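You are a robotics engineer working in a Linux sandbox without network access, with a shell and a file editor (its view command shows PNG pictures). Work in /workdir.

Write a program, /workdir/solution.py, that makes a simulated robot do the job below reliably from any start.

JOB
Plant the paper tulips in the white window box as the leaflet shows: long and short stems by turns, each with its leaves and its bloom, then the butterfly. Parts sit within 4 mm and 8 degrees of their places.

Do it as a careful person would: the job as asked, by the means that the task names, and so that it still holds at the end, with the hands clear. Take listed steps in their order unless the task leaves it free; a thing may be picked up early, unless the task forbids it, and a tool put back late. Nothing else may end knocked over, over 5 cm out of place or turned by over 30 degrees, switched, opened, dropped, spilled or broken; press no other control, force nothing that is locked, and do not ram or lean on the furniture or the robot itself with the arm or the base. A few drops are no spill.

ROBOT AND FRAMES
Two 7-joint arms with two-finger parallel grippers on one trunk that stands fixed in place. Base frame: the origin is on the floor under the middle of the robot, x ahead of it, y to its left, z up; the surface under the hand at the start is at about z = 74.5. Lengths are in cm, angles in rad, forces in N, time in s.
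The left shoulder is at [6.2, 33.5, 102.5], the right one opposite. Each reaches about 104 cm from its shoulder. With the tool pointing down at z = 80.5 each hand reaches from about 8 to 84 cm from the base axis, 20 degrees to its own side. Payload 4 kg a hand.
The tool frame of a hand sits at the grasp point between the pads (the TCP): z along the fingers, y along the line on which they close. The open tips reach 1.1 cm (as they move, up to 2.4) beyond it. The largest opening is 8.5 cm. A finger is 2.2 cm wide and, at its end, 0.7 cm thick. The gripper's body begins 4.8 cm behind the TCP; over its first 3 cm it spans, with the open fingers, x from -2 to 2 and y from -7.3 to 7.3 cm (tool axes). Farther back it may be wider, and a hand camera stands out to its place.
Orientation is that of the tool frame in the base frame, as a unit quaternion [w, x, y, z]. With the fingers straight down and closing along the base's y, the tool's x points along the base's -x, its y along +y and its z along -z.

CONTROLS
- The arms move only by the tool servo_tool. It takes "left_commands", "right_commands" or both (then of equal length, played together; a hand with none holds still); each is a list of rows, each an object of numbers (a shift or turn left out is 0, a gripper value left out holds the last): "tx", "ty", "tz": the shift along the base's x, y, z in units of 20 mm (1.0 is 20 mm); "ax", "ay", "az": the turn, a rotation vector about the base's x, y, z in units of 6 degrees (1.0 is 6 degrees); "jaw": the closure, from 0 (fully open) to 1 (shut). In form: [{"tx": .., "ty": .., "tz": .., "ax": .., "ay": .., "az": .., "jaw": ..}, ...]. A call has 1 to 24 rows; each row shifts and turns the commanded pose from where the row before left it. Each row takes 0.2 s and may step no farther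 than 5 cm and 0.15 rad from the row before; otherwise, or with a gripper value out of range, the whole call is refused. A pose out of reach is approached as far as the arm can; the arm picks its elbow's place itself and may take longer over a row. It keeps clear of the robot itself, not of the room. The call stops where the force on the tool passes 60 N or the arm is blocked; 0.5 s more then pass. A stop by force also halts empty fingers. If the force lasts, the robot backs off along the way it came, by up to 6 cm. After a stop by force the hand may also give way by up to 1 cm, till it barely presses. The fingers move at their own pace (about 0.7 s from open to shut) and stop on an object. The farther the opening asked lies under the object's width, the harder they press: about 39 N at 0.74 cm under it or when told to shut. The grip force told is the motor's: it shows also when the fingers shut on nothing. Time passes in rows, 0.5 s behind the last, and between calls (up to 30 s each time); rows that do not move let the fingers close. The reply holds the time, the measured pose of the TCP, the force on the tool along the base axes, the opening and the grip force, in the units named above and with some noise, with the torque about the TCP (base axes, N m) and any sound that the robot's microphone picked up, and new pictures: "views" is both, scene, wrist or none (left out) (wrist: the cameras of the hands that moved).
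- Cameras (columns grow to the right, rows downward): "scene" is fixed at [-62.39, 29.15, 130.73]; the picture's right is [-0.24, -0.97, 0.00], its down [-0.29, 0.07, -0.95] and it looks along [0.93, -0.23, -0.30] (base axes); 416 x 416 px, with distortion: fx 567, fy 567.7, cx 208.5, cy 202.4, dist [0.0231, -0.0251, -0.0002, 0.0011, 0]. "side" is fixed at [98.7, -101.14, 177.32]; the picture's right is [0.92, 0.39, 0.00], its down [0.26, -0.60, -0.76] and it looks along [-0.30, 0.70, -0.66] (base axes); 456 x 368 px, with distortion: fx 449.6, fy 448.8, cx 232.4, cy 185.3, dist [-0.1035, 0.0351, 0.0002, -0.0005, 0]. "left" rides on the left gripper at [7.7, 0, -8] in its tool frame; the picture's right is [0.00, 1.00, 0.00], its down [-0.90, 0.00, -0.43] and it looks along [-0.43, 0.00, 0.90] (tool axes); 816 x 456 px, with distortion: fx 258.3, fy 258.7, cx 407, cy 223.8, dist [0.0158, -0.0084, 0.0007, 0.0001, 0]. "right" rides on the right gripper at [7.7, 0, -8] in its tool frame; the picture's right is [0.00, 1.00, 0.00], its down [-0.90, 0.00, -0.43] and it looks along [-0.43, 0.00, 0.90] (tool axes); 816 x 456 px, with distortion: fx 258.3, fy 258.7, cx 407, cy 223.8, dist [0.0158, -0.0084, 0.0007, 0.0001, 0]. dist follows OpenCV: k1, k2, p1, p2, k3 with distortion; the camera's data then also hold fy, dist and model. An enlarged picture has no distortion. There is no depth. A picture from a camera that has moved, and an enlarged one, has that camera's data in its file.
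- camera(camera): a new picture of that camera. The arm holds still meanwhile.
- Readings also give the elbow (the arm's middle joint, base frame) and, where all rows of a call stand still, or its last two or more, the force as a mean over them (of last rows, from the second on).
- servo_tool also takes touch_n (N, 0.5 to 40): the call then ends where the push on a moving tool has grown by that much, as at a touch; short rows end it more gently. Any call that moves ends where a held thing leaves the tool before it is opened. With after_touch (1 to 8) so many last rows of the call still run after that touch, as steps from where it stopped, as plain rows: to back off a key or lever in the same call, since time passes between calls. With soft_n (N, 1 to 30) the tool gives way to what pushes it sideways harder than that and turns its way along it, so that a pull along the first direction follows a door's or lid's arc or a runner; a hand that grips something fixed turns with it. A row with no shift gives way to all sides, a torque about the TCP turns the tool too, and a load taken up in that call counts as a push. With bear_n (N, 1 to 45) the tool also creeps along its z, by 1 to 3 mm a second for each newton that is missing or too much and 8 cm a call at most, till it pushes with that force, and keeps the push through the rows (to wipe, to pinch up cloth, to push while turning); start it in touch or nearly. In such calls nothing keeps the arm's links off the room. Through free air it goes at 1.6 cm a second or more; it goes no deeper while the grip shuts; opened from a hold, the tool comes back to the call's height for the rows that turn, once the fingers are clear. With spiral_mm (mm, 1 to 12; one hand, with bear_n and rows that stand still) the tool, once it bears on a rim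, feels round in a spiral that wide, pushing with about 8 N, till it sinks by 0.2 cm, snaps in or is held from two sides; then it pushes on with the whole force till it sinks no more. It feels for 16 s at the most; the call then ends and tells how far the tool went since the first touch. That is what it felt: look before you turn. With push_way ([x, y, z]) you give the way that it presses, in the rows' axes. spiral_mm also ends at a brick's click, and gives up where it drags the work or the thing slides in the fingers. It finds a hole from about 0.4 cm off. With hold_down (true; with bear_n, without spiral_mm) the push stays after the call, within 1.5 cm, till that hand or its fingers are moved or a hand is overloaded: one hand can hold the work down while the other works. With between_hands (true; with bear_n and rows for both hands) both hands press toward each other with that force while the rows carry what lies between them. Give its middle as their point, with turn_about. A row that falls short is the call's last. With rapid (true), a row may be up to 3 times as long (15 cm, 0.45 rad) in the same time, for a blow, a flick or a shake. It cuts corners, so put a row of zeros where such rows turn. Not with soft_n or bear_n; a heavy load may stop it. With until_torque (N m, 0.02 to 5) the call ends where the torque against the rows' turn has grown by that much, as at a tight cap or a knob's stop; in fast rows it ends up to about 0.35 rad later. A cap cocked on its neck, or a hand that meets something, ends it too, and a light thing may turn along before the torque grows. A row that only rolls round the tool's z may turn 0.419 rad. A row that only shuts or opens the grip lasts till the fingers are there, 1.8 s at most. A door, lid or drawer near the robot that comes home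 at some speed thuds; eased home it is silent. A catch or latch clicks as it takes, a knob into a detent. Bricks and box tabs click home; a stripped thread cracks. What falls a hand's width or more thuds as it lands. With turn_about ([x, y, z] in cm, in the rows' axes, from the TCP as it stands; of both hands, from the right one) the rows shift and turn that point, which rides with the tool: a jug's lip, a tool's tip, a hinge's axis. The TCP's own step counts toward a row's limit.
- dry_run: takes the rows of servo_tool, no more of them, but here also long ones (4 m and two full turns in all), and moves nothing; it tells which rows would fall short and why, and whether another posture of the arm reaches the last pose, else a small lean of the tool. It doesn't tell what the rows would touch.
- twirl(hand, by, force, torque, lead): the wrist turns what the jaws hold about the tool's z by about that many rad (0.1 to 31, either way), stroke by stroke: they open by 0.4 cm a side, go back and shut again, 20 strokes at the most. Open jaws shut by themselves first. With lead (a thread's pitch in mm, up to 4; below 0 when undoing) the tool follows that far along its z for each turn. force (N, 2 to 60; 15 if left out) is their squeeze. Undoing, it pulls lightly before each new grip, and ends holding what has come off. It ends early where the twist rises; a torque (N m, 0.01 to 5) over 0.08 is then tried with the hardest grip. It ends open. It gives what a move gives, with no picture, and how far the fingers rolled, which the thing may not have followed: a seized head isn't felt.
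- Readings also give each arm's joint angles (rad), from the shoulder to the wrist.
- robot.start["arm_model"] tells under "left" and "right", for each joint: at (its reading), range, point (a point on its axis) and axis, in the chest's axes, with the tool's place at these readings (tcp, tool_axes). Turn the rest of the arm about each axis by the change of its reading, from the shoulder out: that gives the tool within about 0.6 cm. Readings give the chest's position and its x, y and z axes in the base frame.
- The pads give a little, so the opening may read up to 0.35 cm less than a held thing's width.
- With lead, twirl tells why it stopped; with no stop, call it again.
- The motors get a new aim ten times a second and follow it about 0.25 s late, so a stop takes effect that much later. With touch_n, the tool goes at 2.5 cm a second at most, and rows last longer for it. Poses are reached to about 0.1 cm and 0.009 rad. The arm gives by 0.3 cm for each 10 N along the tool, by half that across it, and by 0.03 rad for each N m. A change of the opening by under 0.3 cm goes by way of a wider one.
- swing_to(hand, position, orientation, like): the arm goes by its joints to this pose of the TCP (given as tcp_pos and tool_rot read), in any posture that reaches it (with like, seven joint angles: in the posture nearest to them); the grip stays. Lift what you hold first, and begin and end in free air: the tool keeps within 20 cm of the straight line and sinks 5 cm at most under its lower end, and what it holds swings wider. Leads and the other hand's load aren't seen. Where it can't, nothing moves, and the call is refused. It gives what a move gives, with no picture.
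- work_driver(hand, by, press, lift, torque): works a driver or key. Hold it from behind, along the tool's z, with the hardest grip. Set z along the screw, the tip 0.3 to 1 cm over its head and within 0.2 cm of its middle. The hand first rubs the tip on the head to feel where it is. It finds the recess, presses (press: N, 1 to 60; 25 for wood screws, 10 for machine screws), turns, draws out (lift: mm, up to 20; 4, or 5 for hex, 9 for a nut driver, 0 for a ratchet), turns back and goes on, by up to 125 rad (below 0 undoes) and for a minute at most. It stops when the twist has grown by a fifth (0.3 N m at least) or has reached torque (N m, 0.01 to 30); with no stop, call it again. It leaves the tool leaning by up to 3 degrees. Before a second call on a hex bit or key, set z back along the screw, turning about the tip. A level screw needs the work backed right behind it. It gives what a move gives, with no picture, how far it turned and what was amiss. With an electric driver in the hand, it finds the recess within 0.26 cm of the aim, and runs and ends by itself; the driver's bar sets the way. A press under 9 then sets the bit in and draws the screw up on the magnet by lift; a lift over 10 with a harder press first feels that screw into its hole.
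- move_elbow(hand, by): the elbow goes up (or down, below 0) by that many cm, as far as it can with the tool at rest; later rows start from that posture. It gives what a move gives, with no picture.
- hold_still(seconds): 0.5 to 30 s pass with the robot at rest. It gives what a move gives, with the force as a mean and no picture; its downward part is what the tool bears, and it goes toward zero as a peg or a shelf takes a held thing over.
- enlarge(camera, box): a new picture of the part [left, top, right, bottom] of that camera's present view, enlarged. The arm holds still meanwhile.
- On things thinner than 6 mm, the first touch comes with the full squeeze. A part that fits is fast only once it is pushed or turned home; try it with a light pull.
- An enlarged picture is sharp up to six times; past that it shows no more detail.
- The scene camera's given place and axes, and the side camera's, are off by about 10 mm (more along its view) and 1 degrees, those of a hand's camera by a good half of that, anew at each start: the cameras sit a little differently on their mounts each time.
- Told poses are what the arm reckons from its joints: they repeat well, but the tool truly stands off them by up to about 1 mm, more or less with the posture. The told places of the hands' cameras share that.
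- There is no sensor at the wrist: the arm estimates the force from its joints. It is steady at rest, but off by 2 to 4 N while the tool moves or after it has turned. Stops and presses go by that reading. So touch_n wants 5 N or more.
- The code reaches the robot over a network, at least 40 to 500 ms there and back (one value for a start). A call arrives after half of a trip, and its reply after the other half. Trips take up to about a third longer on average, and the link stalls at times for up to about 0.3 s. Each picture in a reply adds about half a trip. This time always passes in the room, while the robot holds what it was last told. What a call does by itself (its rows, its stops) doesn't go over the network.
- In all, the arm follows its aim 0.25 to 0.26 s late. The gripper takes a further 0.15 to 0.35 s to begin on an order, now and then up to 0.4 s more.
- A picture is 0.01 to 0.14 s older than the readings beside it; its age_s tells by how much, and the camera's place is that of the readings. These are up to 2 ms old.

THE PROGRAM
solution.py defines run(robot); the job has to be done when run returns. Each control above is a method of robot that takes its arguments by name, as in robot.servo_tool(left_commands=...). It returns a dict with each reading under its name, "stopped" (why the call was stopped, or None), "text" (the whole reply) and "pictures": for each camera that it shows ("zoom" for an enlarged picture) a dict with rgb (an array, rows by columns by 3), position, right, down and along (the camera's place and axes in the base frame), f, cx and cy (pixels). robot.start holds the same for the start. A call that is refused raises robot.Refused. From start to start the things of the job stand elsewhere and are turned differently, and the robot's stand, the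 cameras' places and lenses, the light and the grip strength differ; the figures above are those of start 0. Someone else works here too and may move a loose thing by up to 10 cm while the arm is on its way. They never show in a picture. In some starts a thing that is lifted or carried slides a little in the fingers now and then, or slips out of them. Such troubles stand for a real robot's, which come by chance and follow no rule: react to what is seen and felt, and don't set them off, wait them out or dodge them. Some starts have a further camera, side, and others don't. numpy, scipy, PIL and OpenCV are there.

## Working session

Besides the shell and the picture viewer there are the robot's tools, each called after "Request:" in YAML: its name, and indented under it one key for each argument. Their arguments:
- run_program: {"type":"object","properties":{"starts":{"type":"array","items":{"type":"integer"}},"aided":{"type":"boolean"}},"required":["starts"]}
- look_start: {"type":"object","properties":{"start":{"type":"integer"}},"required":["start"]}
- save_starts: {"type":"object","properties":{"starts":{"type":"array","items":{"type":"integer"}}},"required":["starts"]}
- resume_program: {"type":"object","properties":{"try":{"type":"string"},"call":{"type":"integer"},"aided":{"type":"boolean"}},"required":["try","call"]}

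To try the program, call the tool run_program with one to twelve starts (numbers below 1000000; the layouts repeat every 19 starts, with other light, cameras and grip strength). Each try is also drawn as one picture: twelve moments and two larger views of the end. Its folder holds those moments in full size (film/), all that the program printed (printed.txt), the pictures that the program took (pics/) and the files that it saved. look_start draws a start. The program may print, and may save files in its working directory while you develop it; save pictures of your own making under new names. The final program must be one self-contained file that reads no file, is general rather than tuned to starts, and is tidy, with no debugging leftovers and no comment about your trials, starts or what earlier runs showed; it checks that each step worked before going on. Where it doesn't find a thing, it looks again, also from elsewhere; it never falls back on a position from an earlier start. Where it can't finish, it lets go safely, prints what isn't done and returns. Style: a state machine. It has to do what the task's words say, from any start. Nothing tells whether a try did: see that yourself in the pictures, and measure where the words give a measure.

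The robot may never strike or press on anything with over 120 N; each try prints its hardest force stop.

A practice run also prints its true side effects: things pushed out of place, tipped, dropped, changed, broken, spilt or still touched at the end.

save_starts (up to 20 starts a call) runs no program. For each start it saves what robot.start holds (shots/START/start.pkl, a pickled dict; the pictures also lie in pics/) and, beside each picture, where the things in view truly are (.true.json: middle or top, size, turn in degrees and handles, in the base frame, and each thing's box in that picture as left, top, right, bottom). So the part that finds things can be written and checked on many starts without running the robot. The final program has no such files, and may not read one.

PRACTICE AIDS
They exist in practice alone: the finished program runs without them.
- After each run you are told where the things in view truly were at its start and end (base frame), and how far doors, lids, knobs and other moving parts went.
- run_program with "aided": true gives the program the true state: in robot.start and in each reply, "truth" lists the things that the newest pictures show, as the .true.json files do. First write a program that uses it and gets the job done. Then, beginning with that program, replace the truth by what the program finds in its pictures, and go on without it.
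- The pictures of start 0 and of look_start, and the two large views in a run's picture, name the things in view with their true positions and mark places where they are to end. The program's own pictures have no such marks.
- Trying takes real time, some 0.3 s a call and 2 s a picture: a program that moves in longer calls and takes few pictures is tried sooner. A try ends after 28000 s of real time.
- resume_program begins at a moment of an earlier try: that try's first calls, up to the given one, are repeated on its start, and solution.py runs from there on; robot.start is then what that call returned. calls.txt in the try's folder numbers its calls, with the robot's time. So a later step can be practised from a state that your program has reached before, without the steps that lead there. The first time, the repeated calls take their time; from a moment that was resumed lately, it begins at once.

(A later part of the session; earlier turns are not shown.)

```bash
cd /workdir; cat src/h_plan* src/i_watch*
```

```text
# ---------------------------------------------------------------------------------------------
# Grips, and routes that bring a part to its goal

STAND_OFF = 5.5


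@dataclass(eq=False)
class Grip:
    """A way to hold a part: the tool's pose in the part's frame, and the width between the pads."""
    hold: np.ndarray
    width: float
    cost: float = 0
    for_planting: bool = True

    @property
    def opening(self):
        return round(self.width + 1.2, 1)


def pinches(shape, contact, depth, width, cost, for_planting=True):
    """The grips at a contact frame, with the finger tips depth beyond it, that the shape itself allows."""
    tool = backed(contact, tip_reach(width) - depth)
    grips = [Grip(tool @ side, width, cost, for_planting) for side in turns_about_z(2)]
    ways_in = [np.array([backed(grip.hold, distance) for distance in (0, 1.5, 3, 4.5)]) for grip in grips]
    return [grip for grip, way in zip(grips, ways_in) if cloud_gap(hand_shape(grip.opening), way, shape.skin).min() > 0.25]


def leaning(spot, tilt, heading=0):
    """A contact frame that closes along x. Its fingers point down, leaning toward y by tilt degrees."""
    return pose(spot) @ turn(Z, heading) @ turn(X, tilt) @ frame((0, 0, 0), X, -Z)


def rod_depth(tilt, inset):
    """The depth at which the pads' leading corner is inset beyond a rod's axis."""
    return (inset - PAD_WIDTH / 2 * abs(np.cos(np.radians(tilt)))) / np.sin(np.radians(tilt))


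@lru_cache(maxsize=None)
def grips_for(shape):
    options = []
    if shape in STEMS:
        top = shape.corners[:, 2].max()
        options += [(leaning((0, 0, top - 1.5), tilt), 1.2, 1.0, tilt / 60) for tilt in (0, 15, 30, 45, 60, 90)]
        options += [(leaning((0, 0, top - below), tilt), rod_depth(tilt, 0.38), 1.0, 2.5 + abs(tilt - 90) / 30)
                    for below in (2.5, 5) for tilt in (45, 65, 90)]
    elif shape is BUTTERFLY:
        options += [(leaning((0, 0, height), tilt, heading), rod_depth(tilt, inset), 0.8, cost + abs(tilt - 80) / 80)
                    for height, inset, cost in ((5.4, 1.3, 0), (5.0, 0.7, 0.5), (5.6, 0.38, 1.2), (3.0, 0.7, 2))
                    for tilt in (35, 50, 70, 90, 115) for heading in range(0, 360, 15)]
    elif shape is BLOOM:
        options += [(leaning((0, 0, 2.2), tilt), 0.7, 3.55, abs(tilt - 45) / 70) for tilt in range(0, 181, 15)]
    else:
        options += [(leaning((0, -1.67, 4.43), tilt, heading), 0.9, 2.55, abs(tilt - 50) / 60 + abs(heading) / 8, not heading)
                    for tilt in (0, 15, 30, 42, 55, 68, 80, 90) for heading in (0, -13, 13, -26, 26)]
        blade = frame((0, 2.3, 5.1), (0, 0.93, -0.365), (0, -0.365, -0.93))
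        options += [(blade @ turn(Y, swing), 1.0, 0.7, 1.5) for swing in range(-90, 91, 15)]
        options += [(blade @ turn(Y, sign * swing), rod_depth(swing, 0.85), 0.7, 2)
                    for sign in (-1, 1) for swing in (45, 60, 75, 90)]
        options += [(leaning((0, 0, 1.3), tilt), 0.6, 2.05, 1, False) for tilt in range(90, 181, 15)]
        for tilt, (height, width) in product((105, 120, 135, 142, 150, 158), ((1.7, 2.65), (2.5, 3.3))):
            depth = rod_depth(tilt, 0.5)
            options.append((leaning((0, 0, height + depth / np.cos(np.radians(tilt))), tilt, 90), depth, width, 2, False))
    return [grip for option in options for grip in pinches(shape, *option)]


@dataclass(eq=False)
class Station:
    """A place for a part, how far above it the part is free of all else, the cost of using it,
    and the motion by which the part settles when it is let go there."""
    place: np.ndarray
    rise: float
    cost: float = 0
    settling: np.ndarray = field(default_factory=pose)

    @classmethod
    def at(cls, place, shape, obstacles, **details):
        rises = np.arange(1.5, 19, 0.5)
        gaps = obstacles.gap(carry(place, shape.points) + rises[:, None, None] * Z).min(1)
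        return cls(place, rises[(gaps >= min(1.1, gaps.max() - 0.1)).argmax()], **details)


def tool_costs(arms, tools, rises, opening, obstacles):
    """What it costs each arm to come to each tool pose along the fingers, and to rise from it."""
    gap, cost = np.full(len(tools), 2.0), np.zeros((len(arms), len(tools)))
    stops = [tools, backed(tools, STAND_OFF), moved(tools, rises[:, None] * Z), backed(tools, STAND_OFF / 2)]
    stops += [moved(tools, share * rises[:, None] * Z) for share in (0.25, 0.5, 0.75)]
    for number, stop in enumerate(stops):
        for some in np.array_split(np.flatnonzero(np.isfinite(cost).any(0)), len(tools) // 3000 + 1):
            gap[some] = np.minimum(gap[some], obstacles.hand_gap(stop[some], opening))
            cost[:, gap < 0.25] = np.inf
            some = some[gap[some] >= 0.25]
            for row, arm in zip(cost, arms if number < 3 and len(some) else ()):
                _, strain, elbows = postures(arm.side, stop[some])
                row[some] += np.where(obstacles.arm_gap(stop[some], elbows) > 1.5, strain / 4, np.inf)
    return cost + np.maximum(1.4 - gap, 0) ** 2 * 1.5


def access(arms, shape, stations, grips, obstacles):
    """Tool poses by station, grip and symmetry, and each arm's cost for them."""
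    holds = shape.symmetries @ np.array([grip.hold for grip in grips])[:, None]
    tools = np.array([station.place for station in stations])[:, None, None] @ holds
    rises, openings, _ = np.meshgrid([s.rise for s in stations], [g.opening for g in grips], holds[0, :, 0, 0], indexing="ij")
    cost = np.full((len(arms), *rises.shape), np.inf)
    for opening in np.unique(openings):
        some = (openings == opening) & (tools[..., 2, 2] < 0.2)
        keys = np.round(np.c_[tools[some].reshape(-1, 16), rises[some]] + 1e-4, 2)
        _, first, again = np.unique(keys, axis=0, return_index=True, return_inverse=True)
        cost[:, some] = tool_costs(arms, tools[some][first], rises[some][first], opening, obstacles)[:, again.ravel()]
    return tools, cost


def free_spots(scene, obstacles, count):
    """Roomy spots on the mat, in front of the box and beside it."""
    spots = np.array([(x, y, 0) for x in np.arange(-9, 47) for y in np.arange(-17.5, 4)])
    room = obstacles.tree.query(carry(scene.kit, spots + 2.5 * Z))[0]
    room = np.minimum(room, Boxes([block(*WINDOW_BOX)]).gap(spots + Z) - 1)
    merit = np.minimum(room, 6.5) - length(carry(scene.kit, spots) - (55, -15, 75)) / 15 - np.maximum(-13 - spots[:, 1], 0) / 4
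    chosen = []
    for index in np.argsort(-merit):
        if room[index] > 2.8 and len(chosen) < count and all(length(spots[index] - spot) > 9 for spot in chosen):
            chosen.append(spots[index])
    return chosen


def way_stations(scene, shape, obstacles, last_hole):
    """Places where a part can be put down to be gripped anew. One that is to lie is let go
    a little above the mat, which leaves the hand room. The butterfly leans in the rack's wide holes."""
    options = []
    if shape in RODS:
        waist, lean = pose(RACK_LEVEL / 2 * Z), turn(X, -8 if shape is BUTTERFLY else 0)
        for spin in turns_about_z(24 if shape is BUTTERFLY else 1):
            places = [pose(hole - RACK_LEVEL * Z) @ spin for hole in RACK_HOLES[[0, 2, 5]]]
            options += [(place, place @ waist @ lean @ inverse(waist), 5.5) for place in places]
            options += [(pose(HOLES[-1] - HOLE_DEPTH * Z) @ spin,) * 2 + (4.5,)] * last_hole
    for spot, (lying, rest) in product(free_spots(scene, obstacles, 5), enumerate(shape.rests)):
        resting = moved(rest, -carry(rest, shape.middle) * (1, 1, 0) - carry(rest, shape.corners)[:, 2].min() * Z)
        places = [pose(spot) @ spin @ resting for spin in turns_about_z(8 if lying else 12)]
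        if lying or shape not in RODS:
            options += [(moved(place, 0.9 * Z), place, 7) if lying else (place, place, 4) for place in places]
    stations = []
    for place, rest, cost in options:
        points = carry(scene.kit @ rest, shape.points)
        above = points[points[:, 2] > scene.kit[2, 3] + (SOIL_LEVEL + 1 if place[2, 2] > 0.99 and shape in RODS else 0.8)]
        if min(obstacles.gap(above).min(initial=9), obstacles.tree.query(points)[0].min()) > 0.7:
            settling = scene.kit @ rest @ inverse(scene.kit @ place)
            stations.append(Station.at(scene.kit @ place, shape, obstacles, cost=cost, settling=settling))
    return stations


@dataclass
class Pick:
    cost: float
    arm: Arm
    tool: np.ndarray
    grip: Grip
    station: Station


class Route:
    """The ways to bring a part to a goal: at once, or with stops to grip it anew. With no goal, out of the way."""

    UNKNOWN = 30

    def __init__(self, scene, arms, part, goal=None, obstacles=None):
        self.scene, self.arms, self.part, self.shape = scene, arms, part, part.shape
        self.obstacles, self.grips = obstacles or scene.obstacles(but=[part]), grips_for(part.shape)
        self.goal = None if goal is None else Station.at(goal, self.shape, self.obstacles)
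        self.grip_costs = np.array([[grip.cost + arm.reluctance for grip in self.grips] for arm in arms])

    def access(self, stations, grips=None, arms=None):
        return access(arms or self.arms, self.shape, stations, grips or self.grips, self.obstacles)

    @cached_property
    def direct(self):
        """The cost of planting at once, by arm and grip."""
        if self.goal is None:
            return np.full(self.grip_costs.shape, np.inf)
        return np.where([grip.for_planting for grip in self.grips], self.access([self.goal])[1][:, 0].min(-1), np.inf)

    @cached_property
    def detours(self):
        """The way stations, the cost of going on from each, and the cost by arm and grip of going by them."""
        stations = way_stations(self.scene, self.shape, self.obstacles, self.shape is BUTTERFLY and bool(self.goal))
        if not stations:
            return [], np.empty(0), self.direct
        settled = [Station(station.settling @ station.place, station.rise) for station in stations]
        arrive, depart, onward = self.access(stations)[1].min(-1), self.access(settled)[1].min(-1), self.direct
        for _ in range(2):
            leave = (depart + (self.grip_costs + (onward if self.goal else 0))[:, None]).min((0, 2))
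            leave = np.minimum(leave, self.UNKNOWN) + [station.cost for station in stations]
            onward = np.minimum(self.direct, (arrive + leave[:, None]).min(1))
        return stations, leave, onward

    def picks(self, roundabout):
        """The ways to pick the part up, best first."""
        station = Station.at(self.part.place, self.shape, self.obstacles)
        tools, cost = self.access([station])
        cost = cost[:, 0] + self.grip_costs[..., None]
        total = cost + (self.detours[2] if roundabout and np.isfinite(cost).any() else self.direct)[..., None]
        best = np.unravel_index(np.argsort(total, axis=None)[:min(np.isfinite(total).sum(), 12)], total.shape)
        return [Pick(total[a, g, s], self.arms[a], tools[0, g, s], self.grips[g], station) for a, g, s in zip(*best)]

    def drops(self, arm, grip):
        """The stations to put the held part at, each with a tool pose, best first."""
        def options(stations, onward, count):
            tools, cost = self.access(stations, [grip], [arm])
            total = cost[0, :, 0] + np.c_[onward] + angle_between(tools[:, 0], arm.tool) / 200
            best = np.unravel_index(np.argsort(total, axis=None)[:min(np.isfinite(total).sum(), count)], total.shape)
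            return [(stations[i], tools[i, 0, s]) for i, s in zip(*best)]

        if self.goal and grip.for_planting:
            yield from options([self.goal], [0], 6)
        if self.detours[0]:
            yield from options(*self.detours[:2], 8)


def part_above(scene, part, place, least_height):
    """A part, with its lowest point over a height, that is in the way straight above this one at a place; or None."""
    points = carry(place, part.shape.points)
    for other in scene.located(but=[part]):
        if (other.shape not in STEMS or part.shape in RODS) and other.points[:, 2].min() > least_height:
            apart = other.points[:, None] - points
            if ((length(apart[..., :2]) < 0.4) & (apart[..., 2] > 0)).any():
                return other
    return None


# ---------------------------------------------------------------------------------------------
# The leaflet's steps


@dataclass(eq=False)
class Task:
    """A part of this name at this place in the kit's frame, on the stem that another task plants."""
    name: str
    shape: Shape
    hole: int
    place: np.ndarray
    stem: "Task" = None

    def errors(self, part, scene):
        """How far a part is from this task's place, in cm and in degrees."""
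        goal = scene.kit @ self.place
        place = self.shape.most_like(part.place, goal)
        angle = np.degrees(np.arccos(min(place[2, 2], 1))) if self.shape in STEMS else angle_between(place, goal)
        return length(carry(place, self.shape.middle) - carry(goal, self.shape.middle)), angle

    def doer(self, scene):
        """The part that sits in this task's place, or None."""
        for part in scene.located():
            if part.name == self.name and np.less(self.errors(part, scene), (0.36, 6.5)).all():
                return part
        return None


def leaflet():
    """The tasks in their order: long stems, short stems, leaves, blooms, and the butterfly."""
    feet = [pose(hole - HOLE_DEPTH * Z) for hole in HOLES]
    stems = {hole: Task("long stem", LONG_STEM, hole, feet[hole]) for hole in (0, 2, 4)}
    stems.update({hole: Task("short stem", SHORT_STEM, hole, feet[hole]) for hole in (1, 3)})
    leaves = [Task("leaf pair", LEAF, hole, pose(HOLES[hole]), stems[hole]) for hole in range(5)]
    blooms = [Task(f"{BLOOM_ORDER[hole]} bloom", BLOOM, hole,
                   moved(feet[hole], 2 * stems[hole].shape.core - SOCKET_DEPTH * Z), stems[hole]) for hole in (1, 3, 0, 2, 4)]
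    return [*stems.values(), *leaves, *blooms, Task("butterfly", BUTTERFLY, 5, feet[5] @ turn(Z, 180))]


TASKS = leaflet()


# ---------------------------------------------------------------------------------------------
# Watching the table

SAFE_HEIGHT = 18


def looking_at(target, distance, heading, dip):
    """The tool pose whose camera sees the target, above the fingers, from a distance, by heading and dip."""
    camera = turn(Z, heading) @ turn(Y, dip) @ frame(-distance * X, -Z, X) @ turn(X, -12)
    return moved(camera, target) @ inverse(CAMERA_MOUNT)


def sightlines(tools, opening, points, screens):
    """The ways from the camera at each tool pose to each point, and how well the point would show, up to 1."""
    cameras = tools @ CAMERA_MOUNT
    local, rays = carry(inverse(cameras), points), points - cameras[:, None, :3, 3]
    framed = (np.abs(local[..., :2]) < local[..., 2:] * (1.25, 0.72)).all(-1)
    hand = hand_shape(round(opening, 1))
    for row, tool, camera in zip(framed, tools, cameras):
        row &= ~hand.hide(CAMERA_MOUNT[:3, 3], carry(inverse(tool), points)) & ~screens.hide(camera[:3, 3], points)
    return unit(rays), framed * np.clip((62 - length(rays)) / 32, 0, 1)


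def vantages(arm, points, earlier, scene):
    """Tool poses for a view of the points, the one that adds most to the earlier views first."""
    options = product(Shape.thin_out(points, 14), (30, 38), range(0, 360, 24), (45, 60, 75, 90))
    tools = np.array([looking_at(*option) for option in options])
    _, strain, elbows = postures(arm.side, tools)
    obstacles = scene.obstacles(keep_above=SAFE_HEIGHT)
    usable = np.isfinite(strain)
    usable[usable] = obstacles.hand_gap(tools[usable], arm.width) > 2.5
    usable[usable] = obstacles.arm_gap(tools[usable], elbows[usable]) > 3
    if not usable.any():
        return []
    tools, strain = tools[usable], strain[usable]
    rays, gain = sightlines(tools, arm.width, points, scene.screens())
    for view in earlier:
        old_rays, seen = sightlines(view.tool[None], view.opening, points, scene.screens())
        gain *= (1 - seen * np.exp(-(length(rays - old_rays) / 0.45) ** 2)) * 0.55 ** seen
        gain *= 1 - 0.4 * np.exp(-(angle_between(tools, view.tool)[:, None] / 30) ** 2)
    merit = gain.sum(1) / (gain.sum(1).max() + 1e-9) - strain / 8 - angle_between(tools, arm.tool) / 1200
    return list(tools[np.argsort(-merit)[:10]])


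def look(arm, scene, held=None):
    """Takes a view. The parts that it shows in their places keep it; those that it shows gone are doubted."""
    view = arm.photograph()
    for part in scene.located(but=[held]):
        if view.contains(view.project(part.middle)[0], -40) and length(part.middle - view.eye) < 50:
            sight = Sight(view, part, part.place, scene)
            tally = sight.tally(part.place, 0.2)
            if tally.confirms:
                part.keep(sight)
            elif tally.refutes:
                part.doubted = True
    return view


def tour(arm, scene, points, count, earlier=()):
    """The earlier views, and so many more of the points from above all parts."""
    views = list(earlier)
    arm.withdraw(max(scene.kit[2, 3] + SAFE_HEIGHT + 1 - arm.lowest, 0) * Z, scene.obstacles())
    for _ in range(count):
        obstacles = scene.obstacles(keep_above=min(SAFE_HEIGHT, arm.lowest - scene.kit[2, 3] - 1.5))
        for tool in vantages(arm, points, views, scene):
            try:
                arm.travel(tool, obstacles)
            except NoWay:
                continue
            views.append(look(arm, scene))
            break
    return views


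def table_points(scene):
    """Points all over the table and its neighbour's near end, and on the rack."""
    points = [(x, y, 2) for x in range(-22, 66, 6) for y in range(-21, 28, 6)]
    points = carry(scene.kit, [*points, *RACK_HOLES + 11 * Z])
    return points[Boxes(scene.fixtures()).gap(points) > 0]


def free_holes(scene):
    """The holes with no part in or on them."""
    holes = np.vstack([HOLES, RACK_HOLES])
    return holes[scene.obstacles().tree.query(carry(scene.kit, holes + 1.5 * Z))[0] > 1.2]


def reconsider(scene, views):
    """Settles the doubted parts by these views: where they were, or missing. Then looks for the missing ones."""
    for part in [part for part in scene.located() if part.doubted]:
        sights = [Sight(view, part, part.place, scene) for view in views]
        place = refit(part, part.place, sights, scene)
        confirming, score = witnesses(sights, place)
        hidden = scene.mouth(part, part.place) is not None and not any(s.tally(part.place, 0.2).refutes for s in sights)
        if score > 0 and (spread_of(confirming, part.middle) > 12 or confirming and hidden):
            part.place, part.sights = place, confirming
        elif not hidden:
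            part.place, part.sights = None, []
        part.doubted = False
    missing = scene.missing()
    search(scene, views)
    for part in missing:
        if part.place is not None:
            sights, part.sights = [Sight(sight.view, part, part.place, scene) for sight in part.sights], []
            part.place = refit(part, part.place, sights, scene)
            for sight in sights:
                part.keep(sight)
```

```bash
cd /workdir; cat src/j_job*; cat dev_tail.py off.py ed.py
```

```text
# ---------------------------------------------------------------------------------------------
# The job

STATE_LIMIT, TRIES_A_TASK, HUNTS_IN_A_ROW = 600, 9, 3
PARKING = {"right": (24, -52, 114), "left": (24, 52, 114)}
OVERVIEWS = [((40, -14, 114), 15, 25), ((58, -16, 114), 15, 30), ((44, -6, 114), 0, 0),
             ((44, -20, 114), -20, 30), ((44, 0, 114), 45, 30), ((34, -8, 112), 10, 10)]
PROBES = [[np.zeros(3), *(carry(spin, radius * X) for spin in turns_about_z(count))]
          for radius, count in ((0, 0), (0.25, 6), (0.45, 8))]


class Job:
    """The state machine. Each state is a method that returns the next one."""

    def __init__(self, robot):
        self.scene = Scene()
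        self.arms = [Arm(robot, "right"), Arm(robot, "left")]
        self.tries = Counter()
        self.views, self.hunts, self.surveys = [], 0, 0
        self.reviewed, self.cleared, self.foreseen = set(), set(), set()
        self.route = self.picks = self.pick = None
        self.hold = self.station = self.spot = self.mouth = None
        self.misses = self.mishaps = 0

    def run(self):
        state = self.clear_hands
        for count in range(STATE_LIMIT + 20):
            if count >= STATE_LIMIT and self.hold is None:
                state = self.finish
            try:
                state = state()
            except Setback as setback:
                print(f"{state.__name__}: {setback}")
                state = self.recover
            if state is None:
                return

    @property
    def part(self):
        return self.route.part

    # Finding things

    def clear_hands(self):
        for arm in self.arms:
            arm.glide([moved(arm.tool, (PARKING[arm.side][2] - arm.tool[2, 3]) * Z)], opening=2.0)
        left = self.arms[1]
        left.parked = left.glide([pose(PARKING["left"], left.tool[:3, :3])])
        return self.find_box

    def find_box(self):
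        self.scene.kit = None
        self.surveys += 1
        for overview in OVERVIEWS[self.surveys - 1:]:
            try:
                self.arm.travel(hand_pose(*overview), self.scene.obstacles())
            except NoWay:
                continue
            self.views = [self.arm.photograph()]
            self.scene.kit = find_kit(self.views[0])
            if self.scene.kit is not None:
                return self.survey
        print("the window box is not in sight")
        return self.finish

    def survey(self):
        scene = self.scene
        self.views = tour(self.arm, scene, table_points(scene), 6, self.views)
        self.views += tour(self.arm, scene, carry(scene.kit, HOLES), 3)
        scene.kit = calibrate(self.arm, self.views, scene.kit, HOLES, kit_is_known=False)
        reconsider(scene, self.views)
        return self.choose

    def inspect(self):
        """Looks afresh at the doubted parts and round them."""
        around = [carry(spin, 7 * X) for spin in turns_about_z(6)]
        doubted = [part for part in self.scene.located() if part.doubted]
        points = np.vstack([np.vstack([Shape.thin_out(part.points, 1.8), part.middle + around]) for part in doubted])
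        self.views, self.hunts = tour(self.arm, self.scene, points, 3), 0
        reconsider(self.scene, self.views)
        return self.choose

    def hunt(self):
        """Looks for the missing parts all over the table."""
        self.hunts += 1
        self.views = tour(self.arm, self.scene, table_points(self.scene), 4, self.views[-10:])
        reconsider(self.scene, self.views)
        return self.choose

    # Deciding

    def choose(self):
        scene = self.scene
        if any(part.doubted for part in scene.located()):
            return self.inspect
        if scene.missing() and self.hunts < HUNTS_IN_A_ROW:
            return self.hunt
        for task in TASKS:
            if not task.doer(scene) and (not task.stem or task.stem.doer(scene)) and self.tries[task] < TRIES_A_TASK:
                self.tries[task] += 1
                return self.plan(task)
        return self.finish

    def plan(self, task):
        scene, goal = self.scene, self.scene.kit @ task.place
        spare = [part for part in scene.located(but=[other.doer(scene) for other in TASKS]) if part.name == task.name]
        askew = [part for part in spare if length((part.place - goal)[:2, 3]) < 1.5]
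        for part in set(askew) - self.reviewed:
            self.reviewed.add(part)
            part.doubted = True
            return self.inspect
        routes = [Route(scene, self.arms, part, goal) for part in askew or spare]
        self.route, self.picks = self.best_of(routes, roundabout=False)
        if not self.picks or self.picks[0].cost > 6:
            self.route, self.picks = self.best_of(routes, roundabout=True)
        in_the_way = routes and self.in_the_way((self.route or routes[0]).part, goal, bool(self.picks))
        if in_the_way:
            self.cleared.add(in_the_way)
            route, picks = self.best_of([Route(scene, self.arms, in_the_way)], roundabout=True)
            if picks:
                self.route, self.picks = route, picks
        if not self.picks:
            self.tries[task] = TRIES_A_TASK
            raise Setback(f"no way to fetch a {task.name}")
        return self.take_arm

    @staticmethod
    def best_of(routes, roundabout):
        best = None, []
        for route in routes:
            picks = route.picks(roundabout)
            if picks and (not best[1] or picks[0].cost < best[1][0].cost):
                best = route, picks
            if roundabout and picks and picks[0].cost < 15:
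                break
        return best

    def in_the_way(self, part, goal, can_be_picked):
        """A part that has to be moved before this one is planted, or None."""
        scene = self.scene
        above = part_above(scene, part, part.place, part.points[:, 2].min() + 1) or part_above(scene, part, goal, 0)
        if above:
            return above
        loose = [other for other in scene.located(but=[part, *(task.doer(scene) for task in TASKS)]) if other.shape not in STEMS]
        if not can_be_picked:
            near = [other for other in loose if length(other.middle - part.middle) < 10 and other not in self.cleared]
            return min(near, key=lambda other: length(other.middle - part.middle), default=None)
        for other in loose:
            if other not in self.foreseen:
                self.foreseen.add(other)
                if self.will_be_walled_in(other):
                    return other
        return None

    def will_be_walled_in(self, part):
        """Whether the parts that are planted before this one will leave the hand no good grip on it."""
        scene = self.scene
        last = max(number for number, task in enumerate(TASKS) if task.name == part.name)
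        planted = [carry(scene.kit @ task.place, task.shape.points) for task in TASKS[:last]]
        costs = []
        for more in (planted, ()):
            obstacles = scene.obstacles(but=scene.parts, more=more)
            station = Station.at(part.place, part.shape, obstacles)
            grips = grips_for(part.shape)
            cost = access(self.arms, part.shape, [station], grips, obstacles)[1][:, 0].min(-1)
            costs.append((cost + [[grip.cost + arm.reluctance for grip in grips] for arm in self.arms]).min())
        return costs[0] > costs[1] + 4

    # Fetching a part

    def take_arm(self):
        """Parks the other arm, and calibrates this one's camera when it is first used."""
        wanted = self.picks[0].arm
        if wanted is not self.arm:
            self.park(self.arm)
            self.arm = wanted
        if not wanted.calibrated:
            holes, views = free_holes(self.scene), []
            for count in (5, 3, 3):
                views = tour(wanted, self.scene, carry(self.scene.kit, holes), count, views)
                try:
                    calibrate(wanted, views, self.scene.kit, holes, kit_is_known=True)
                    return self.approach
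                except Setback as setback:
                    print(f"{wanted.side} camera: {setback}")
            self.park(wanted)
            self.arms.remove(wanted)
            return self.choose
        return self.approach

    def park(self, arm):
        if not arm.parked:
            for heading in (0, 90, -90, 180):
                try:
                    arm.travel(hand_pose(PARKING[arm.side], heading, 0), self.scene.obstacles())
                except NoWay:
                    continue
                arm.parked = True
                return
            raise NoWay(f"no way to park the {arm.side} arm")

    def approach(self):
        """Brings the open fingers before the part, and checks that it is still there."""
        arm, part, scene = self.arm, self.part, self.scene
        for self.pick in (pick for pick in self.picks if pick.arm is arm):
            tool, rise = self.pick.tool, self.pick.station.rise
            try:
                arm.travel(backed(tool, STAND_OFF), scene.obstacles(), self.pick.grip.opening, then=[tool, moved(tool, rise * Z)])
                break
            except NoWay:
                continue
        else:
            raise NoWay(f"no way to the {part.name}")
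        view, planned = look(arm, scene), part.place
        if part.sights and not any(other.doubted for other in scene.located()):
            part.place = part.shape.most_like(refit(part, planned, part.sights, scene), planned)
            tally = Sight(view, part, part.place, scene).tally(part.place, 0.1)
            part.doubted = tally.shown > 0.2 and not tally.confirms
        if any(other.doubted for other in scene.located()) or part.shape.distance(planned, part.place) > 0.7:
            return self.choose
        if part.shape not in STEMS or part.place[2, 2] > 0.95:
            self.pick.tool = part.place @ inverse(planned) @ self.pick.tool
        return self.grasp

    def grasp(self):
        arm, part, tool, grip = self.arm, self.part, self.pick.tool, self.pick.grip
        arm.glide([backed(tool, STAND_OFF - 1)], pace=1.0)
        arm.settle(backed(tool, STAND_OFF - 1), np.zeros(3), 0.12)
        part.doubted = True
        if not arm.glide([tool], pace=0.5, touch_n=10):
            raise Setback(f"the fingers met something before the {part.name}")
        arm.settle(tool, np.zeros(3), 0.12)
        arm.set_fingers(grip.width - 0.7)
        if not self.grips_something() or arm.width > grip.width + 0.6:
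            raise Setback(f"the fingers did not close on the {part.name}")
        self.hold, self.misses, self.mishaps = inverse(arm.tool) @ part.place, 0, 0
        part.doubted, part.sights = False, []
        self.reviewed.discard(part)
        if not arm.glide([moved(arm.tool, (self.pick.station.rise + 0.5) * Z)], pace=0.5, touch_n=25):
            raise Setback(f"the {part.name} did not come up freely")
        self.see_hold(close=False)
        return self.bring

    def grips_something(self):
        return self.arm.width > self.arm.opening + 0.12

    def see_hold(self, close):
        """Measures how the part sits in the fingers. Returns the view."""
        arm, part = self.arm, self.part
        arm.play([{"tx": 0.0}])
        part.place = arm.tool @ self.hold
        if not self.grips_something():
            raise Setback(f"the {part.name} has slipped out")
        for enlarged in ([True, False] if close else [False]):
            view = arm.photograph([*part.points, *self.points_to_aim_by()]) if enlarged else look(arm, self.scene, part)
            place = fit_held(view, part, self.scene)
            if place is not None:
                if close or part.shape.distance(place, part.place) > 1.2:
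                    part.place, self.hold = place, inverse(arm.tool) @ place
                return view
        raise Setback(f"the {part.name} does not show in the fingers")

    def points_to_aim_by(self):
        mouth = self.scene.mouth(self.part, self.spot)
        return [] if mouth is None else mouth + 0.8 * SIGNS * (1, 1, 0)

    # Putting it in its place

    def bring(self):
        """Carries the part to above its goal, else to a way station, else back to where it was."""
        arm, part, origin = self.arm, self.part, self.pick.station
        grip = Grip(inverse(self.hold), self.pick.grip.width, for_planting=self.pick.grip.for_planting and self.misses < len(PROBES))
        load = carry(self.hold, part.shape.points)
        for station, tool in chain(self.route.drops(arm, grip), [(origin, origin.place @ grip.hold)]):
            self.station, self.spot = station, tool @ self.hold
            try:
                arm.travel(self.hover(), self.route.obstacles, load=load, then=[tool, backed(tool, STAND_OFF)])
            except NoWay:
                continue
            self.misses = 0
            return self.aim
        return self.put_down

    def hover(self):
        """The tool pose that holds the part above its spot; a rod so high that its hole shows."""
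        in_hole = self.part.shape in RODS and self.scene.mouth(self.part, self.spot) is not None
        return moved(self.spot, (self.station.rise + (2.0 if in_hole else 0.3)) * Z) @ inverse(self.hold)

    def aim(self):
        """Looks closely at the part above its spot, and sets it straight."""
        arm, part, scene = self.arm, self.part, self.scene
        for _ in range(3):
            expected = self.hold
            view = self.see_hold(close=True)
            if part.shape.distance(self.hold, expected) < 1.0:
                break
            tool = self.spot @ inverse(self.hold)
            if self.route.obstacles.hand_gap(np.array([tool, self.hover()]), self.pick.grip.opening).min() < 0.15:
                return self.bring
            arm.travel(self.hover(), self.route.obstacles, load=carry(self.hold, part.shape.points))
        self.mouth = scene.mouth(part, self.spot)
        if self.mouth is not None and part.shape in RODS:
            pixel = hole_pixel(view, self.mouth, 0.35)
            if pixel is not None:
                self.mouth = view.on_level(pixel[None], self.mouth[2])[0]
        return self.set_down if self.mouth is None else self.insert

    def insert(self):
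        """Feels the part into its hole or onto its stem, and pushes it home."""
        arm, part = self.arm, self.part
        home, foot = self.spot @ inverse(self.hold), self.hold[:3, 3]
        entry = moved(home, self.mouth - self.spot[:3, 3])
        for probe in PROBES[self.misses]:
            above = moved(entry, probe + 0.8 * Z)
            arm.glide([above], pace=0.5, touch_n=10)
            arm.settle(above, foot)
            if arm.sink(entry[2, 3] - 1.3, 0.15, 6):
                break
            arm.glide([moved(arm.tool, (above[2, 3] - arm.tool[2, 3]) * Z)], pace=0.5)
        else:
            return self.try_again()
        if part.shape is LEAF:
            arm.glide([moved(home, 0.6 * Z)], pace=0.5, touch_n=10)
        for touch in (6, 12):
            arm.sink(home[2, 3] + 0.5, 0.3, touch)
            arm.sink(home[2, 3] - (0.05 if part.shape is LEAF else 0.8), 0.15, touch)
            if arm.tool[2, 3] < home[2, 3] + 0.3:
                return self.release
        return self.release if part.shape in RODS and arm.tool[2, 3] < entry[2, 3] - 1.9 else self.try_again()

    def try_again(self):
        arm = self.arm
        print(f"the {self.part.name} did not go home")
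        self.misses += 1
        if not arm.glide([moved(arm.tool, (self.hover()[2, 3] - arm.tool[2, 3]) * Z)], pace=0.5, touch_n=25):
            raise Setback(f"the {self.part.name} did not come up freely")
        return self.aim if self.misses < len(PROBES) else self.bring

    def set_down(self):
        tool = self.spot @ inverse(self.hold)
        self.arm.glide([moved(tool, 0.7 * Z)], pace=0.5, touch_n=8)
        self.arm.sink(tool[2, 3] - 0.1, 0.15, 6)
        return self.release

    def put_down(self):
        """Lowers the part where the hand is, until it touches."""
        self.arm.sink(self.scene.kit[2, 3] - 3, 0.4, 6)
        self.station = Station(self.arm.tool @ self.hold, 0)
        return self.release

    def release(self):
        """Lets go, draws back, and checks where the part is."""
        arm, part, scene = self.arm, self.part, self.scene
        part.place, self.hold = self.station.settling @ arm.tool @ self.hold, None
        arm.set_fingers(self.pick.grip.opening)
        part.doubted = True
        if not arm.glide([backed(arm.tool, STAND_OFF)], pace=0.5, touch_n=12):
            raise Setback(f"the fingers did not come away from the {part.name}")
        part.doubted, part.sights = False, []
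        look(arm, scene)
        if part.sights and part.place[2, 2] > 0.97:
            part.place = refit(part, part.place, part.sights, scene)
        else:
            part.doubted = True
        return self.choose

    # Setbacks, and the end

    def recover(self):
        arm = self.arm
        if not self.arms[0].calibrated:
            return self.find_box
        if self.hold is not None:
            arm.play([{"tx": 0.0}] * 3)
            self.part.place = arm.tool @ self.hold
            self.mishaps += 1
            if self.grips_something():
                return self.bring if self.mishaps < 3 else self.put_down
            self.hold, self.part.doubted = None, True
        if self.pick is not None and arm.width < self.pick.grip.opening - 0.4:
            arm.set_fingers(self.pick.grip.opening)
        if self.scene.obstacles().hand_gap(arm.tool[None], arm.width)[0] < 1.5:
            arm.withdraw(-STAND_OFF * arm.tool[:3, 2], self.scene.obstacles(but=self.scene.parts))
        return self.choose

    def finish(self):
        if self.scene.kit is not None:
            try:
                self.park(self.arm)
            except Setback as setback:
                print(setback)
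        undone = [f"{task.name} at hole {task.hole + 1}" for task in TASKS if self.scene.kit is None or not task.doer(self.scene)]
        print("Not done: " + ", ".join(undone) if undone else "The window box is planted.")


def run(robot):
    Job(robot).run()


import pickle, time, traceback
np.set_printoptions(precision=2,suppress=True,linewidth=200)
LIMIT=1500
LOG=open('log.txt','w');EV=[]
def log(*a):
    print(*a,file=LOG,flush=True)
class Proxy:
    def __init__(s,r): s.r=r;s.start=r.start;s.Refused=r.Refused;s.n=0;s.t=0;s.truth=None
    def __getattr__(s,name):
        def f(**k):
            s.n+=1
            if s.t>LIMIT: raise RuntimeError('dev time limit')
            try: R=getattr(s.r,name)(**k)
            except s.r.Refused as e: log('   refused',s.n,name,str(e)[:150]);raise
            s.t=R.get('time',s.t)
            if R.get('truth') is not None and name=='enlarge': s.truth=R['truth']
            side='left' if 'left_commands' in k or k.get('hand')=='left' else 'right'
            if R.get('stopped'): log('   stop',s.n,str(R['stopped']).split(': ',1)[-1][:40],np.array(R[side+'_tcp_pos']),np.array(R[side+'_wrist_force']))
            if 'heard' in R.get('text',''): log('   sound',s.n,[l for l in R['text'].split('\n') if 'heard' in l])
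            if name!='enlarge': EV.append(('move',s.n,side,R[side+'_tcp_pos'],R[side+'_wrist_force'],R[side+'_grip_width'],R[side+'_joint angles'],R[side+'_tool_rot']))
            return R
        return f
def terr(part,P=None):
    P=part.place if P is None else P
    T=RB.truth
    if isinstance(T,dict): T=T.get('things')
    if not T or P is None: return ''
    key={'long':'long','shor':'short','leaf':'leaf','butt':'butterfly'}.get(part.name[:4],part.colour)
    T=[t for t in T if key in t['name']]
    if not T: return 'notruth'
    c=carry(P,(part.shape.corners.min(0)+part.shape.corners.max(0))/2)
    t=min(T,key=lambda t:length(np.array(t['centre'])-c))
    return 'err %s tilt %.1f/%s yaw %.0f/%s'%(c-t['centre'],np.degrees(np.arccos(np.clip(P[2,2],-1,1))),t.get('tilt'),np.degrees(np.arctan2(P[1,0],P[0,0])),t.get('yaw'))
def kp(J,p): return carry(inverse(J.scene.kit),p).round(1)
def desc(J,T):
    z=J.scene.kit[:3,:3].T@T[:3,2];return 'tilt %d az %d'%(np.degrees(np.arccos(-z[2])),np.degrees(np.arctan2(z[1],z[0])))
_photo=Arm.photograph
def photo(self,points=None):
    v=_photo(self,points);v.n=RB.n
    EV.append(('view',RB.n,dict(opening=v.opening,focal=v.focal,centre=v.centre,told=v.told,size=v.size),self.side,JOB.scene.kit,[p.place for p in JOB.scene.parts],self.camera_error,JOB.route and JOB.scene.parts.index(JOB.part),RB.truth))
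    return v
Arm.photograph=photo
_tr=Arm.travel;NW=[]
def travel(self,goal,obstacles,opening=None,load=None,then=()):
    st=(RB.n,self.side,self.tool,self.joints,self.width,goal,obstacles.solids.blocks,obstacles.points,opening,load,then)
    try: _tr(self,goal,obstacles,opening,load,then)
    except NoWay:
        log('   noway',len(NW),RB.n);NW.append(st)
        if len(NW)<40: pickle.dump(NW,open('noway.pkl','wb'))
        raise
Arm.travel=travel
_fh=fit_held
def fit_held(view,part,scene):
    P=_fh(view,part,scene)
    if P is None: log('   held',view.n,'None');return P
    t=Sight(view,part,P,scene).tally(P);d=inverse(view.tool)
    log('   held',view.n,'%d/%d %.2f'%(t.agreeing,t.failing,t.shown),'foot',(d@P-d@part.place)[:3,3],'rot',np.degrees(rotation_between(d@part.place,d@P)).round(1),terr(part,P))
    return P
def wrap(name):
    f=getattr(Job,name)
    def g(J,*a):
        t0=time.process_time();n0=RB.n
        try: nx=f(J,*a)
        except Setback as e: log(n0,'%.0fs'%RB.t,name,'SETBACK',e);raise
        x='';S=J.scene
        if name in('survey','inspect','hunt'): x='missing %s'%[p.name for p in S.missing()]
        if name=='survey': x+=' kit %s %.2f cam %s %s'%(S.kit[:3,3],np.degrees(np.arctan2(S.kit[1,0],S.kit[0,0])),J.arm.camera_error[:3,3],np.degrees(rotation_between(np.eye(4),J.arm.camera_error)))
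        if name=='choose':
            if nx==J.take_arm: k=J.picks[0];x='%s %s cost %.1f %s w %s %s%s'%(J.part.name,kp(J,J.part.middle),k.cost,k.arm.side,k.grip.width,desc(J,k.tool),'' if J.route.goal else ' CLEAR')
            else: x='-> %s %s'%(nx.__name__,[(p.name,kp(J,p.middle)) for p in S.located() if p.doubted])
        if name=='approach': x=nx.__name__+' '+terr(J.part)
        if name=='grasp': x='width %.2f'%J.arm.width
        if name=='bring': x=nx.__name__+(' goal ' if J.station is J.route.goal else ' stage %s up %.2f '%(kp(J,J.spot[:3,3]),J.spot[2,2]))+desc(J,J.spot@inverse(J.hold))
        if name=='aim' and J.mouth is not None: x='mouth %s'%(J.mouth-J.spot[:3,3])
        if name=='insert': x='%s left %s f %s'%(nx.__name__,(J.arm.tool@J.hold-J.spot)[:3,3],J.arm.force)
        if name=='release': x='%s %s %s'%(len(J.part.sights),[np.array(t.errors(J.part,S)) for t in TASKS if t.name==J.part.name and t.errors(J.part,S)[0]<3],terr(J.part))
        c=time.process_time()-t0
        if x or c>3: log(n0,'%.0fs'%RB.t,name,x,'cpu %.0f'%c if c>3 else '')
        if name in('release','finish','survey'): pickle.dump(EV,open('ev.pkl','wb'))
        return nx
    g.__name__=name;setattr(Job,name,g)
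for _n in 'find_box survey inspect hunt choose take_arm approach grasp bring aim insert try_again set_down put_down release recover finish'.split(): wrap(_n)
def run(robot):
    global RB,JOB
    RB=Proxy(robot);JOB=Job(RB)
    if 'DEV_SETUP' in globals(): DEV_SETUP(JOB)
    try: JOB.run()
    except Exception: log(traceback.format_exc());print(traceback.format_exc()[-700:])
    pickle.dump(EV,open('ev.pkl','wb'))
import glob,pickle,json,time,sys,types
exec(''.join(open(f).read() for f in sorted(glob.glob('/workdir/src/[a-z]_*.py'))))
np.set_printoptions(precision=2,suppress=True,linewidth=190)
def truth(s):
    T={}
    for f in glob.glob(f'/workdir/shots/{s%19}/pics/*.true.json'):
        for t in json.load(open(f))['things']: T[(t['name'],tuple(t['centre']))]=t
    return list(T.values())
def true_kit(s):
    st=[t for t in truth(s) if t['name']=='short paper stem'];yaw=st[0]['yaw'];R=turn(Z,yaw)
    c=np.mean([t['centre'] for t in st],0);c[2]=75.4
    return moved(R,c+carry(R,(14,14,0)))
def mkviews(L,arm):
    V=[]
    for d in L:
        v=View.__new__(View);v.__dict__.update({k:x for k,x in d.items() if k!='tool'});v.arm=arm;V.append(v)
    return V
def load(d,cal=True):
    arm=types.SimpleNamespace(camera_error=np.eye(4),side='right')
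    V=mkviews(pickle.load(open(d+'/wide.pkl','rb')),arm);S=Scene();S.kit=find_kit(V[0])
    if cal and S.kit is not None: S.kit=calibrate(arm,V,S.kit,HOLES,False)
    return S,V,arm
RUNS=[d for d in sorted(glob.glob('/workdir/runs/01[01]_*')) if not d.endswith(('t10','t14'))]
def num(d): return int(d.split('start')[-1])
def save(name,ims,cols,scale=1.0):
    ims=[cv2.resize(np.ascontiguousarray(i[...,::-1]),None,fx=scale,fy=scale,interpolation=cv2.INTER_AREA if scale<1 else cv2.INTER_CUBIC) for i in ims]
    H=max(i.shape[0] for i in ims);W=max(i.shape[1] for i in ims);M=np.zeros(((len(ims)+cols-1)//cols*H,cols*W,3),np.uint8)
    for k,i in enumerate(ims): M[k//cols*H:k//cols*H+i.shape[0],k%cols*W:k%cols*W+i.shape[1]]=i
    cv2.imwrite('/workdir/tmp/'+name,M)
def true_parts(s):
    out=[]
    for t in truth(s):
        n=t['name'];sh=LONG_STEM if 'long' in n else SHORT_STEM if 'short' in n else LEAF if 'leaf' in n else BLOOM if 'tulip' in n else BUTTERFLY
        col='green' if sh in (LONG_STEM,SHORT_STEM,LEAF) else n.split()[0]
        P=moved(turn(Z,t['yaw']),np.array(t['centre'])-t['size'][2]/2*Z) if t['tilt']<5 else None
        p=Part(n,sh,col,P);p.t=t;out.append(p)
    return out
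def sil(v,shape,P,pieces=None):
    m=np.zeros(v.rgb.shape[:2],np.uint8)
    for pc in (pieces or shape.pieces):
        cv2.fillConvexPoly(m,cv2.convexHull(np.round(v.project(carry(P,pc))[0]*16).astype(np.int32)),1,shift=4)
    return m
def found(d):
    S,V,arm=load(d);S.kit,pl=pickle.load(open(f'/workdir/tmp/found{num(d)}.pkl','rb'))
    for p,P in zip(S.parts,pl): p.place=P
    return S,V,arm
def crop(v,S,p,P,c=None,span=9,px=220,masks=True):
    c=carry(P,p.shape.middle) if c is None else c
    q,dep=v.project(c);h=span*v.focal/dep;k=px/2/h
    if not v.contains(q,-10): return None
    M=np.array([[k,0,px/2-k*q[0]],[0,k,px/2-k*q[1]]]);im=cv2.warpAffine(v.rgb,M,(px,px),flags=cv2.INTER_CUBIC)
    if masks:
        m=cv2.warpAffine((v.mask(p.colour)*255+v.mask('wood')*(p.shape is BUTTERFLY)*120).astype(np.uint8),M,(px,px),flags=cv2.INTER_NEAREST)
    if P is not None:
        si=Sight(v,p,P,S);pts,n,o,b,sh=si.edges(P,.45)
        for a,oo,bb in zip(v.project(pts)[0]@M[:,:2].T+M[:,2],o,b): cv2.circle(im,tuple(np.round(a).astype(int).tolist()),1,(255,255,255) if abs(oo)<.05+1.5*bb else (255,0,0),-1)
        t=si.tally(P);cv2.putText(im,'%d/%d %.2f'%(t.agreeing,t.failing,t.shown),(2,12),0,.45,(255,255,0),1)
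    return np.vstack([im,np.dstack([m]*3)]) if masks else im
def events(d):
    import os
    out={}
    for e in pickle.load(open(d+'/ev.pkl','rb')):
        if e[0]=='view': out[e[1]]=e
    return out
def state(d,n,E=None):
    e=(E or events(d))[n];_,n,vd,side,kit,pl,ce,pi,tr=e[:9]
    arm=types.SimpleNamespace(camera_error=ce,side=side);v=mkviews([vd],arm)[0]
    f=sorted(glob.glob(d+'/pics/*_zoom.png'),key=lambda f:int(f.split('/')[-1].split('_')[0]))[sorted(E or events(d)).index(n)];v.rgb=cv2.imread(f)[...,::-1].copy();v.n=n
    S=Scene();S.kit=kit
    for p,P in zip(S.parts,pl): p.place=P
    return S,v,(S.parts[pi] if pi is not None else None),tr
def tpose(tr,part):
    T=tr['things'] if isinstance(tr,dict) else tr
    key={'long':'long','shor':'short','leaf':'leaf','butt':'butterfly'}.get(part.name[:4],part.colour)
    c=carry(part.place,(part.shape.corners.min(0)+part.shape.corners.max(0))/2)
    t=min((t for t in T if key in t['name']),key=lambda t:length(np.array(t['centre'])-c))
    return t,moved(part.place,t['centre']-c)
def show(v,S,p,P,px=300,pad=1.25):
    q=v.project(carry(P,p.shape.corners))[0];c=(q.min(0)+q.max(0))/2;h=np.ptp(q,axis=0).max()/2*pad;k=px/2/h
    M=np.array([[k,0,px/2-k*c[0]],[0,k,px/2-k*c[1]]]);im=cv2.warpAffine(v.rgb,M,(px,px),flags=cv2.INTER_CUBIC)
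    si=Sight(v,p,P,S);pts,n,o,b,sh=si.edges(P,.45)
    for a,oo,bb in zip(v.project(pts)[0]@M[:,:2].T+M[:,2],o,b): cv2.circle(im,tuple(np.round(a).astype(int).tolist()),1,(255,255,255) if abs(oo)<.05+1.5*bb else (255,0,0),-1)
    t=si.tally(P);cv2.putText(im,'%d %d/%d %.2f'%(v.n,t.agreeing,t.failing,t.shown),(2,12),0,.45,(255,255,0),1)
    return im
def sub(f,a,b,n=1):
    f='/workdir/'+f;s=open(f).read();assert s.count(a)>=1,(f,a);open(f,'w').write(s.replace(a,b) if n==0 else s.replace(a,b,n))
def cut(f,a,b,new):
    f='/workdir/'+f;s=open(f).read();i=s.index(a);j=s.index(b,i) if b else len(s);open(f,'w').write(s[:i]+new+s[j:])
```

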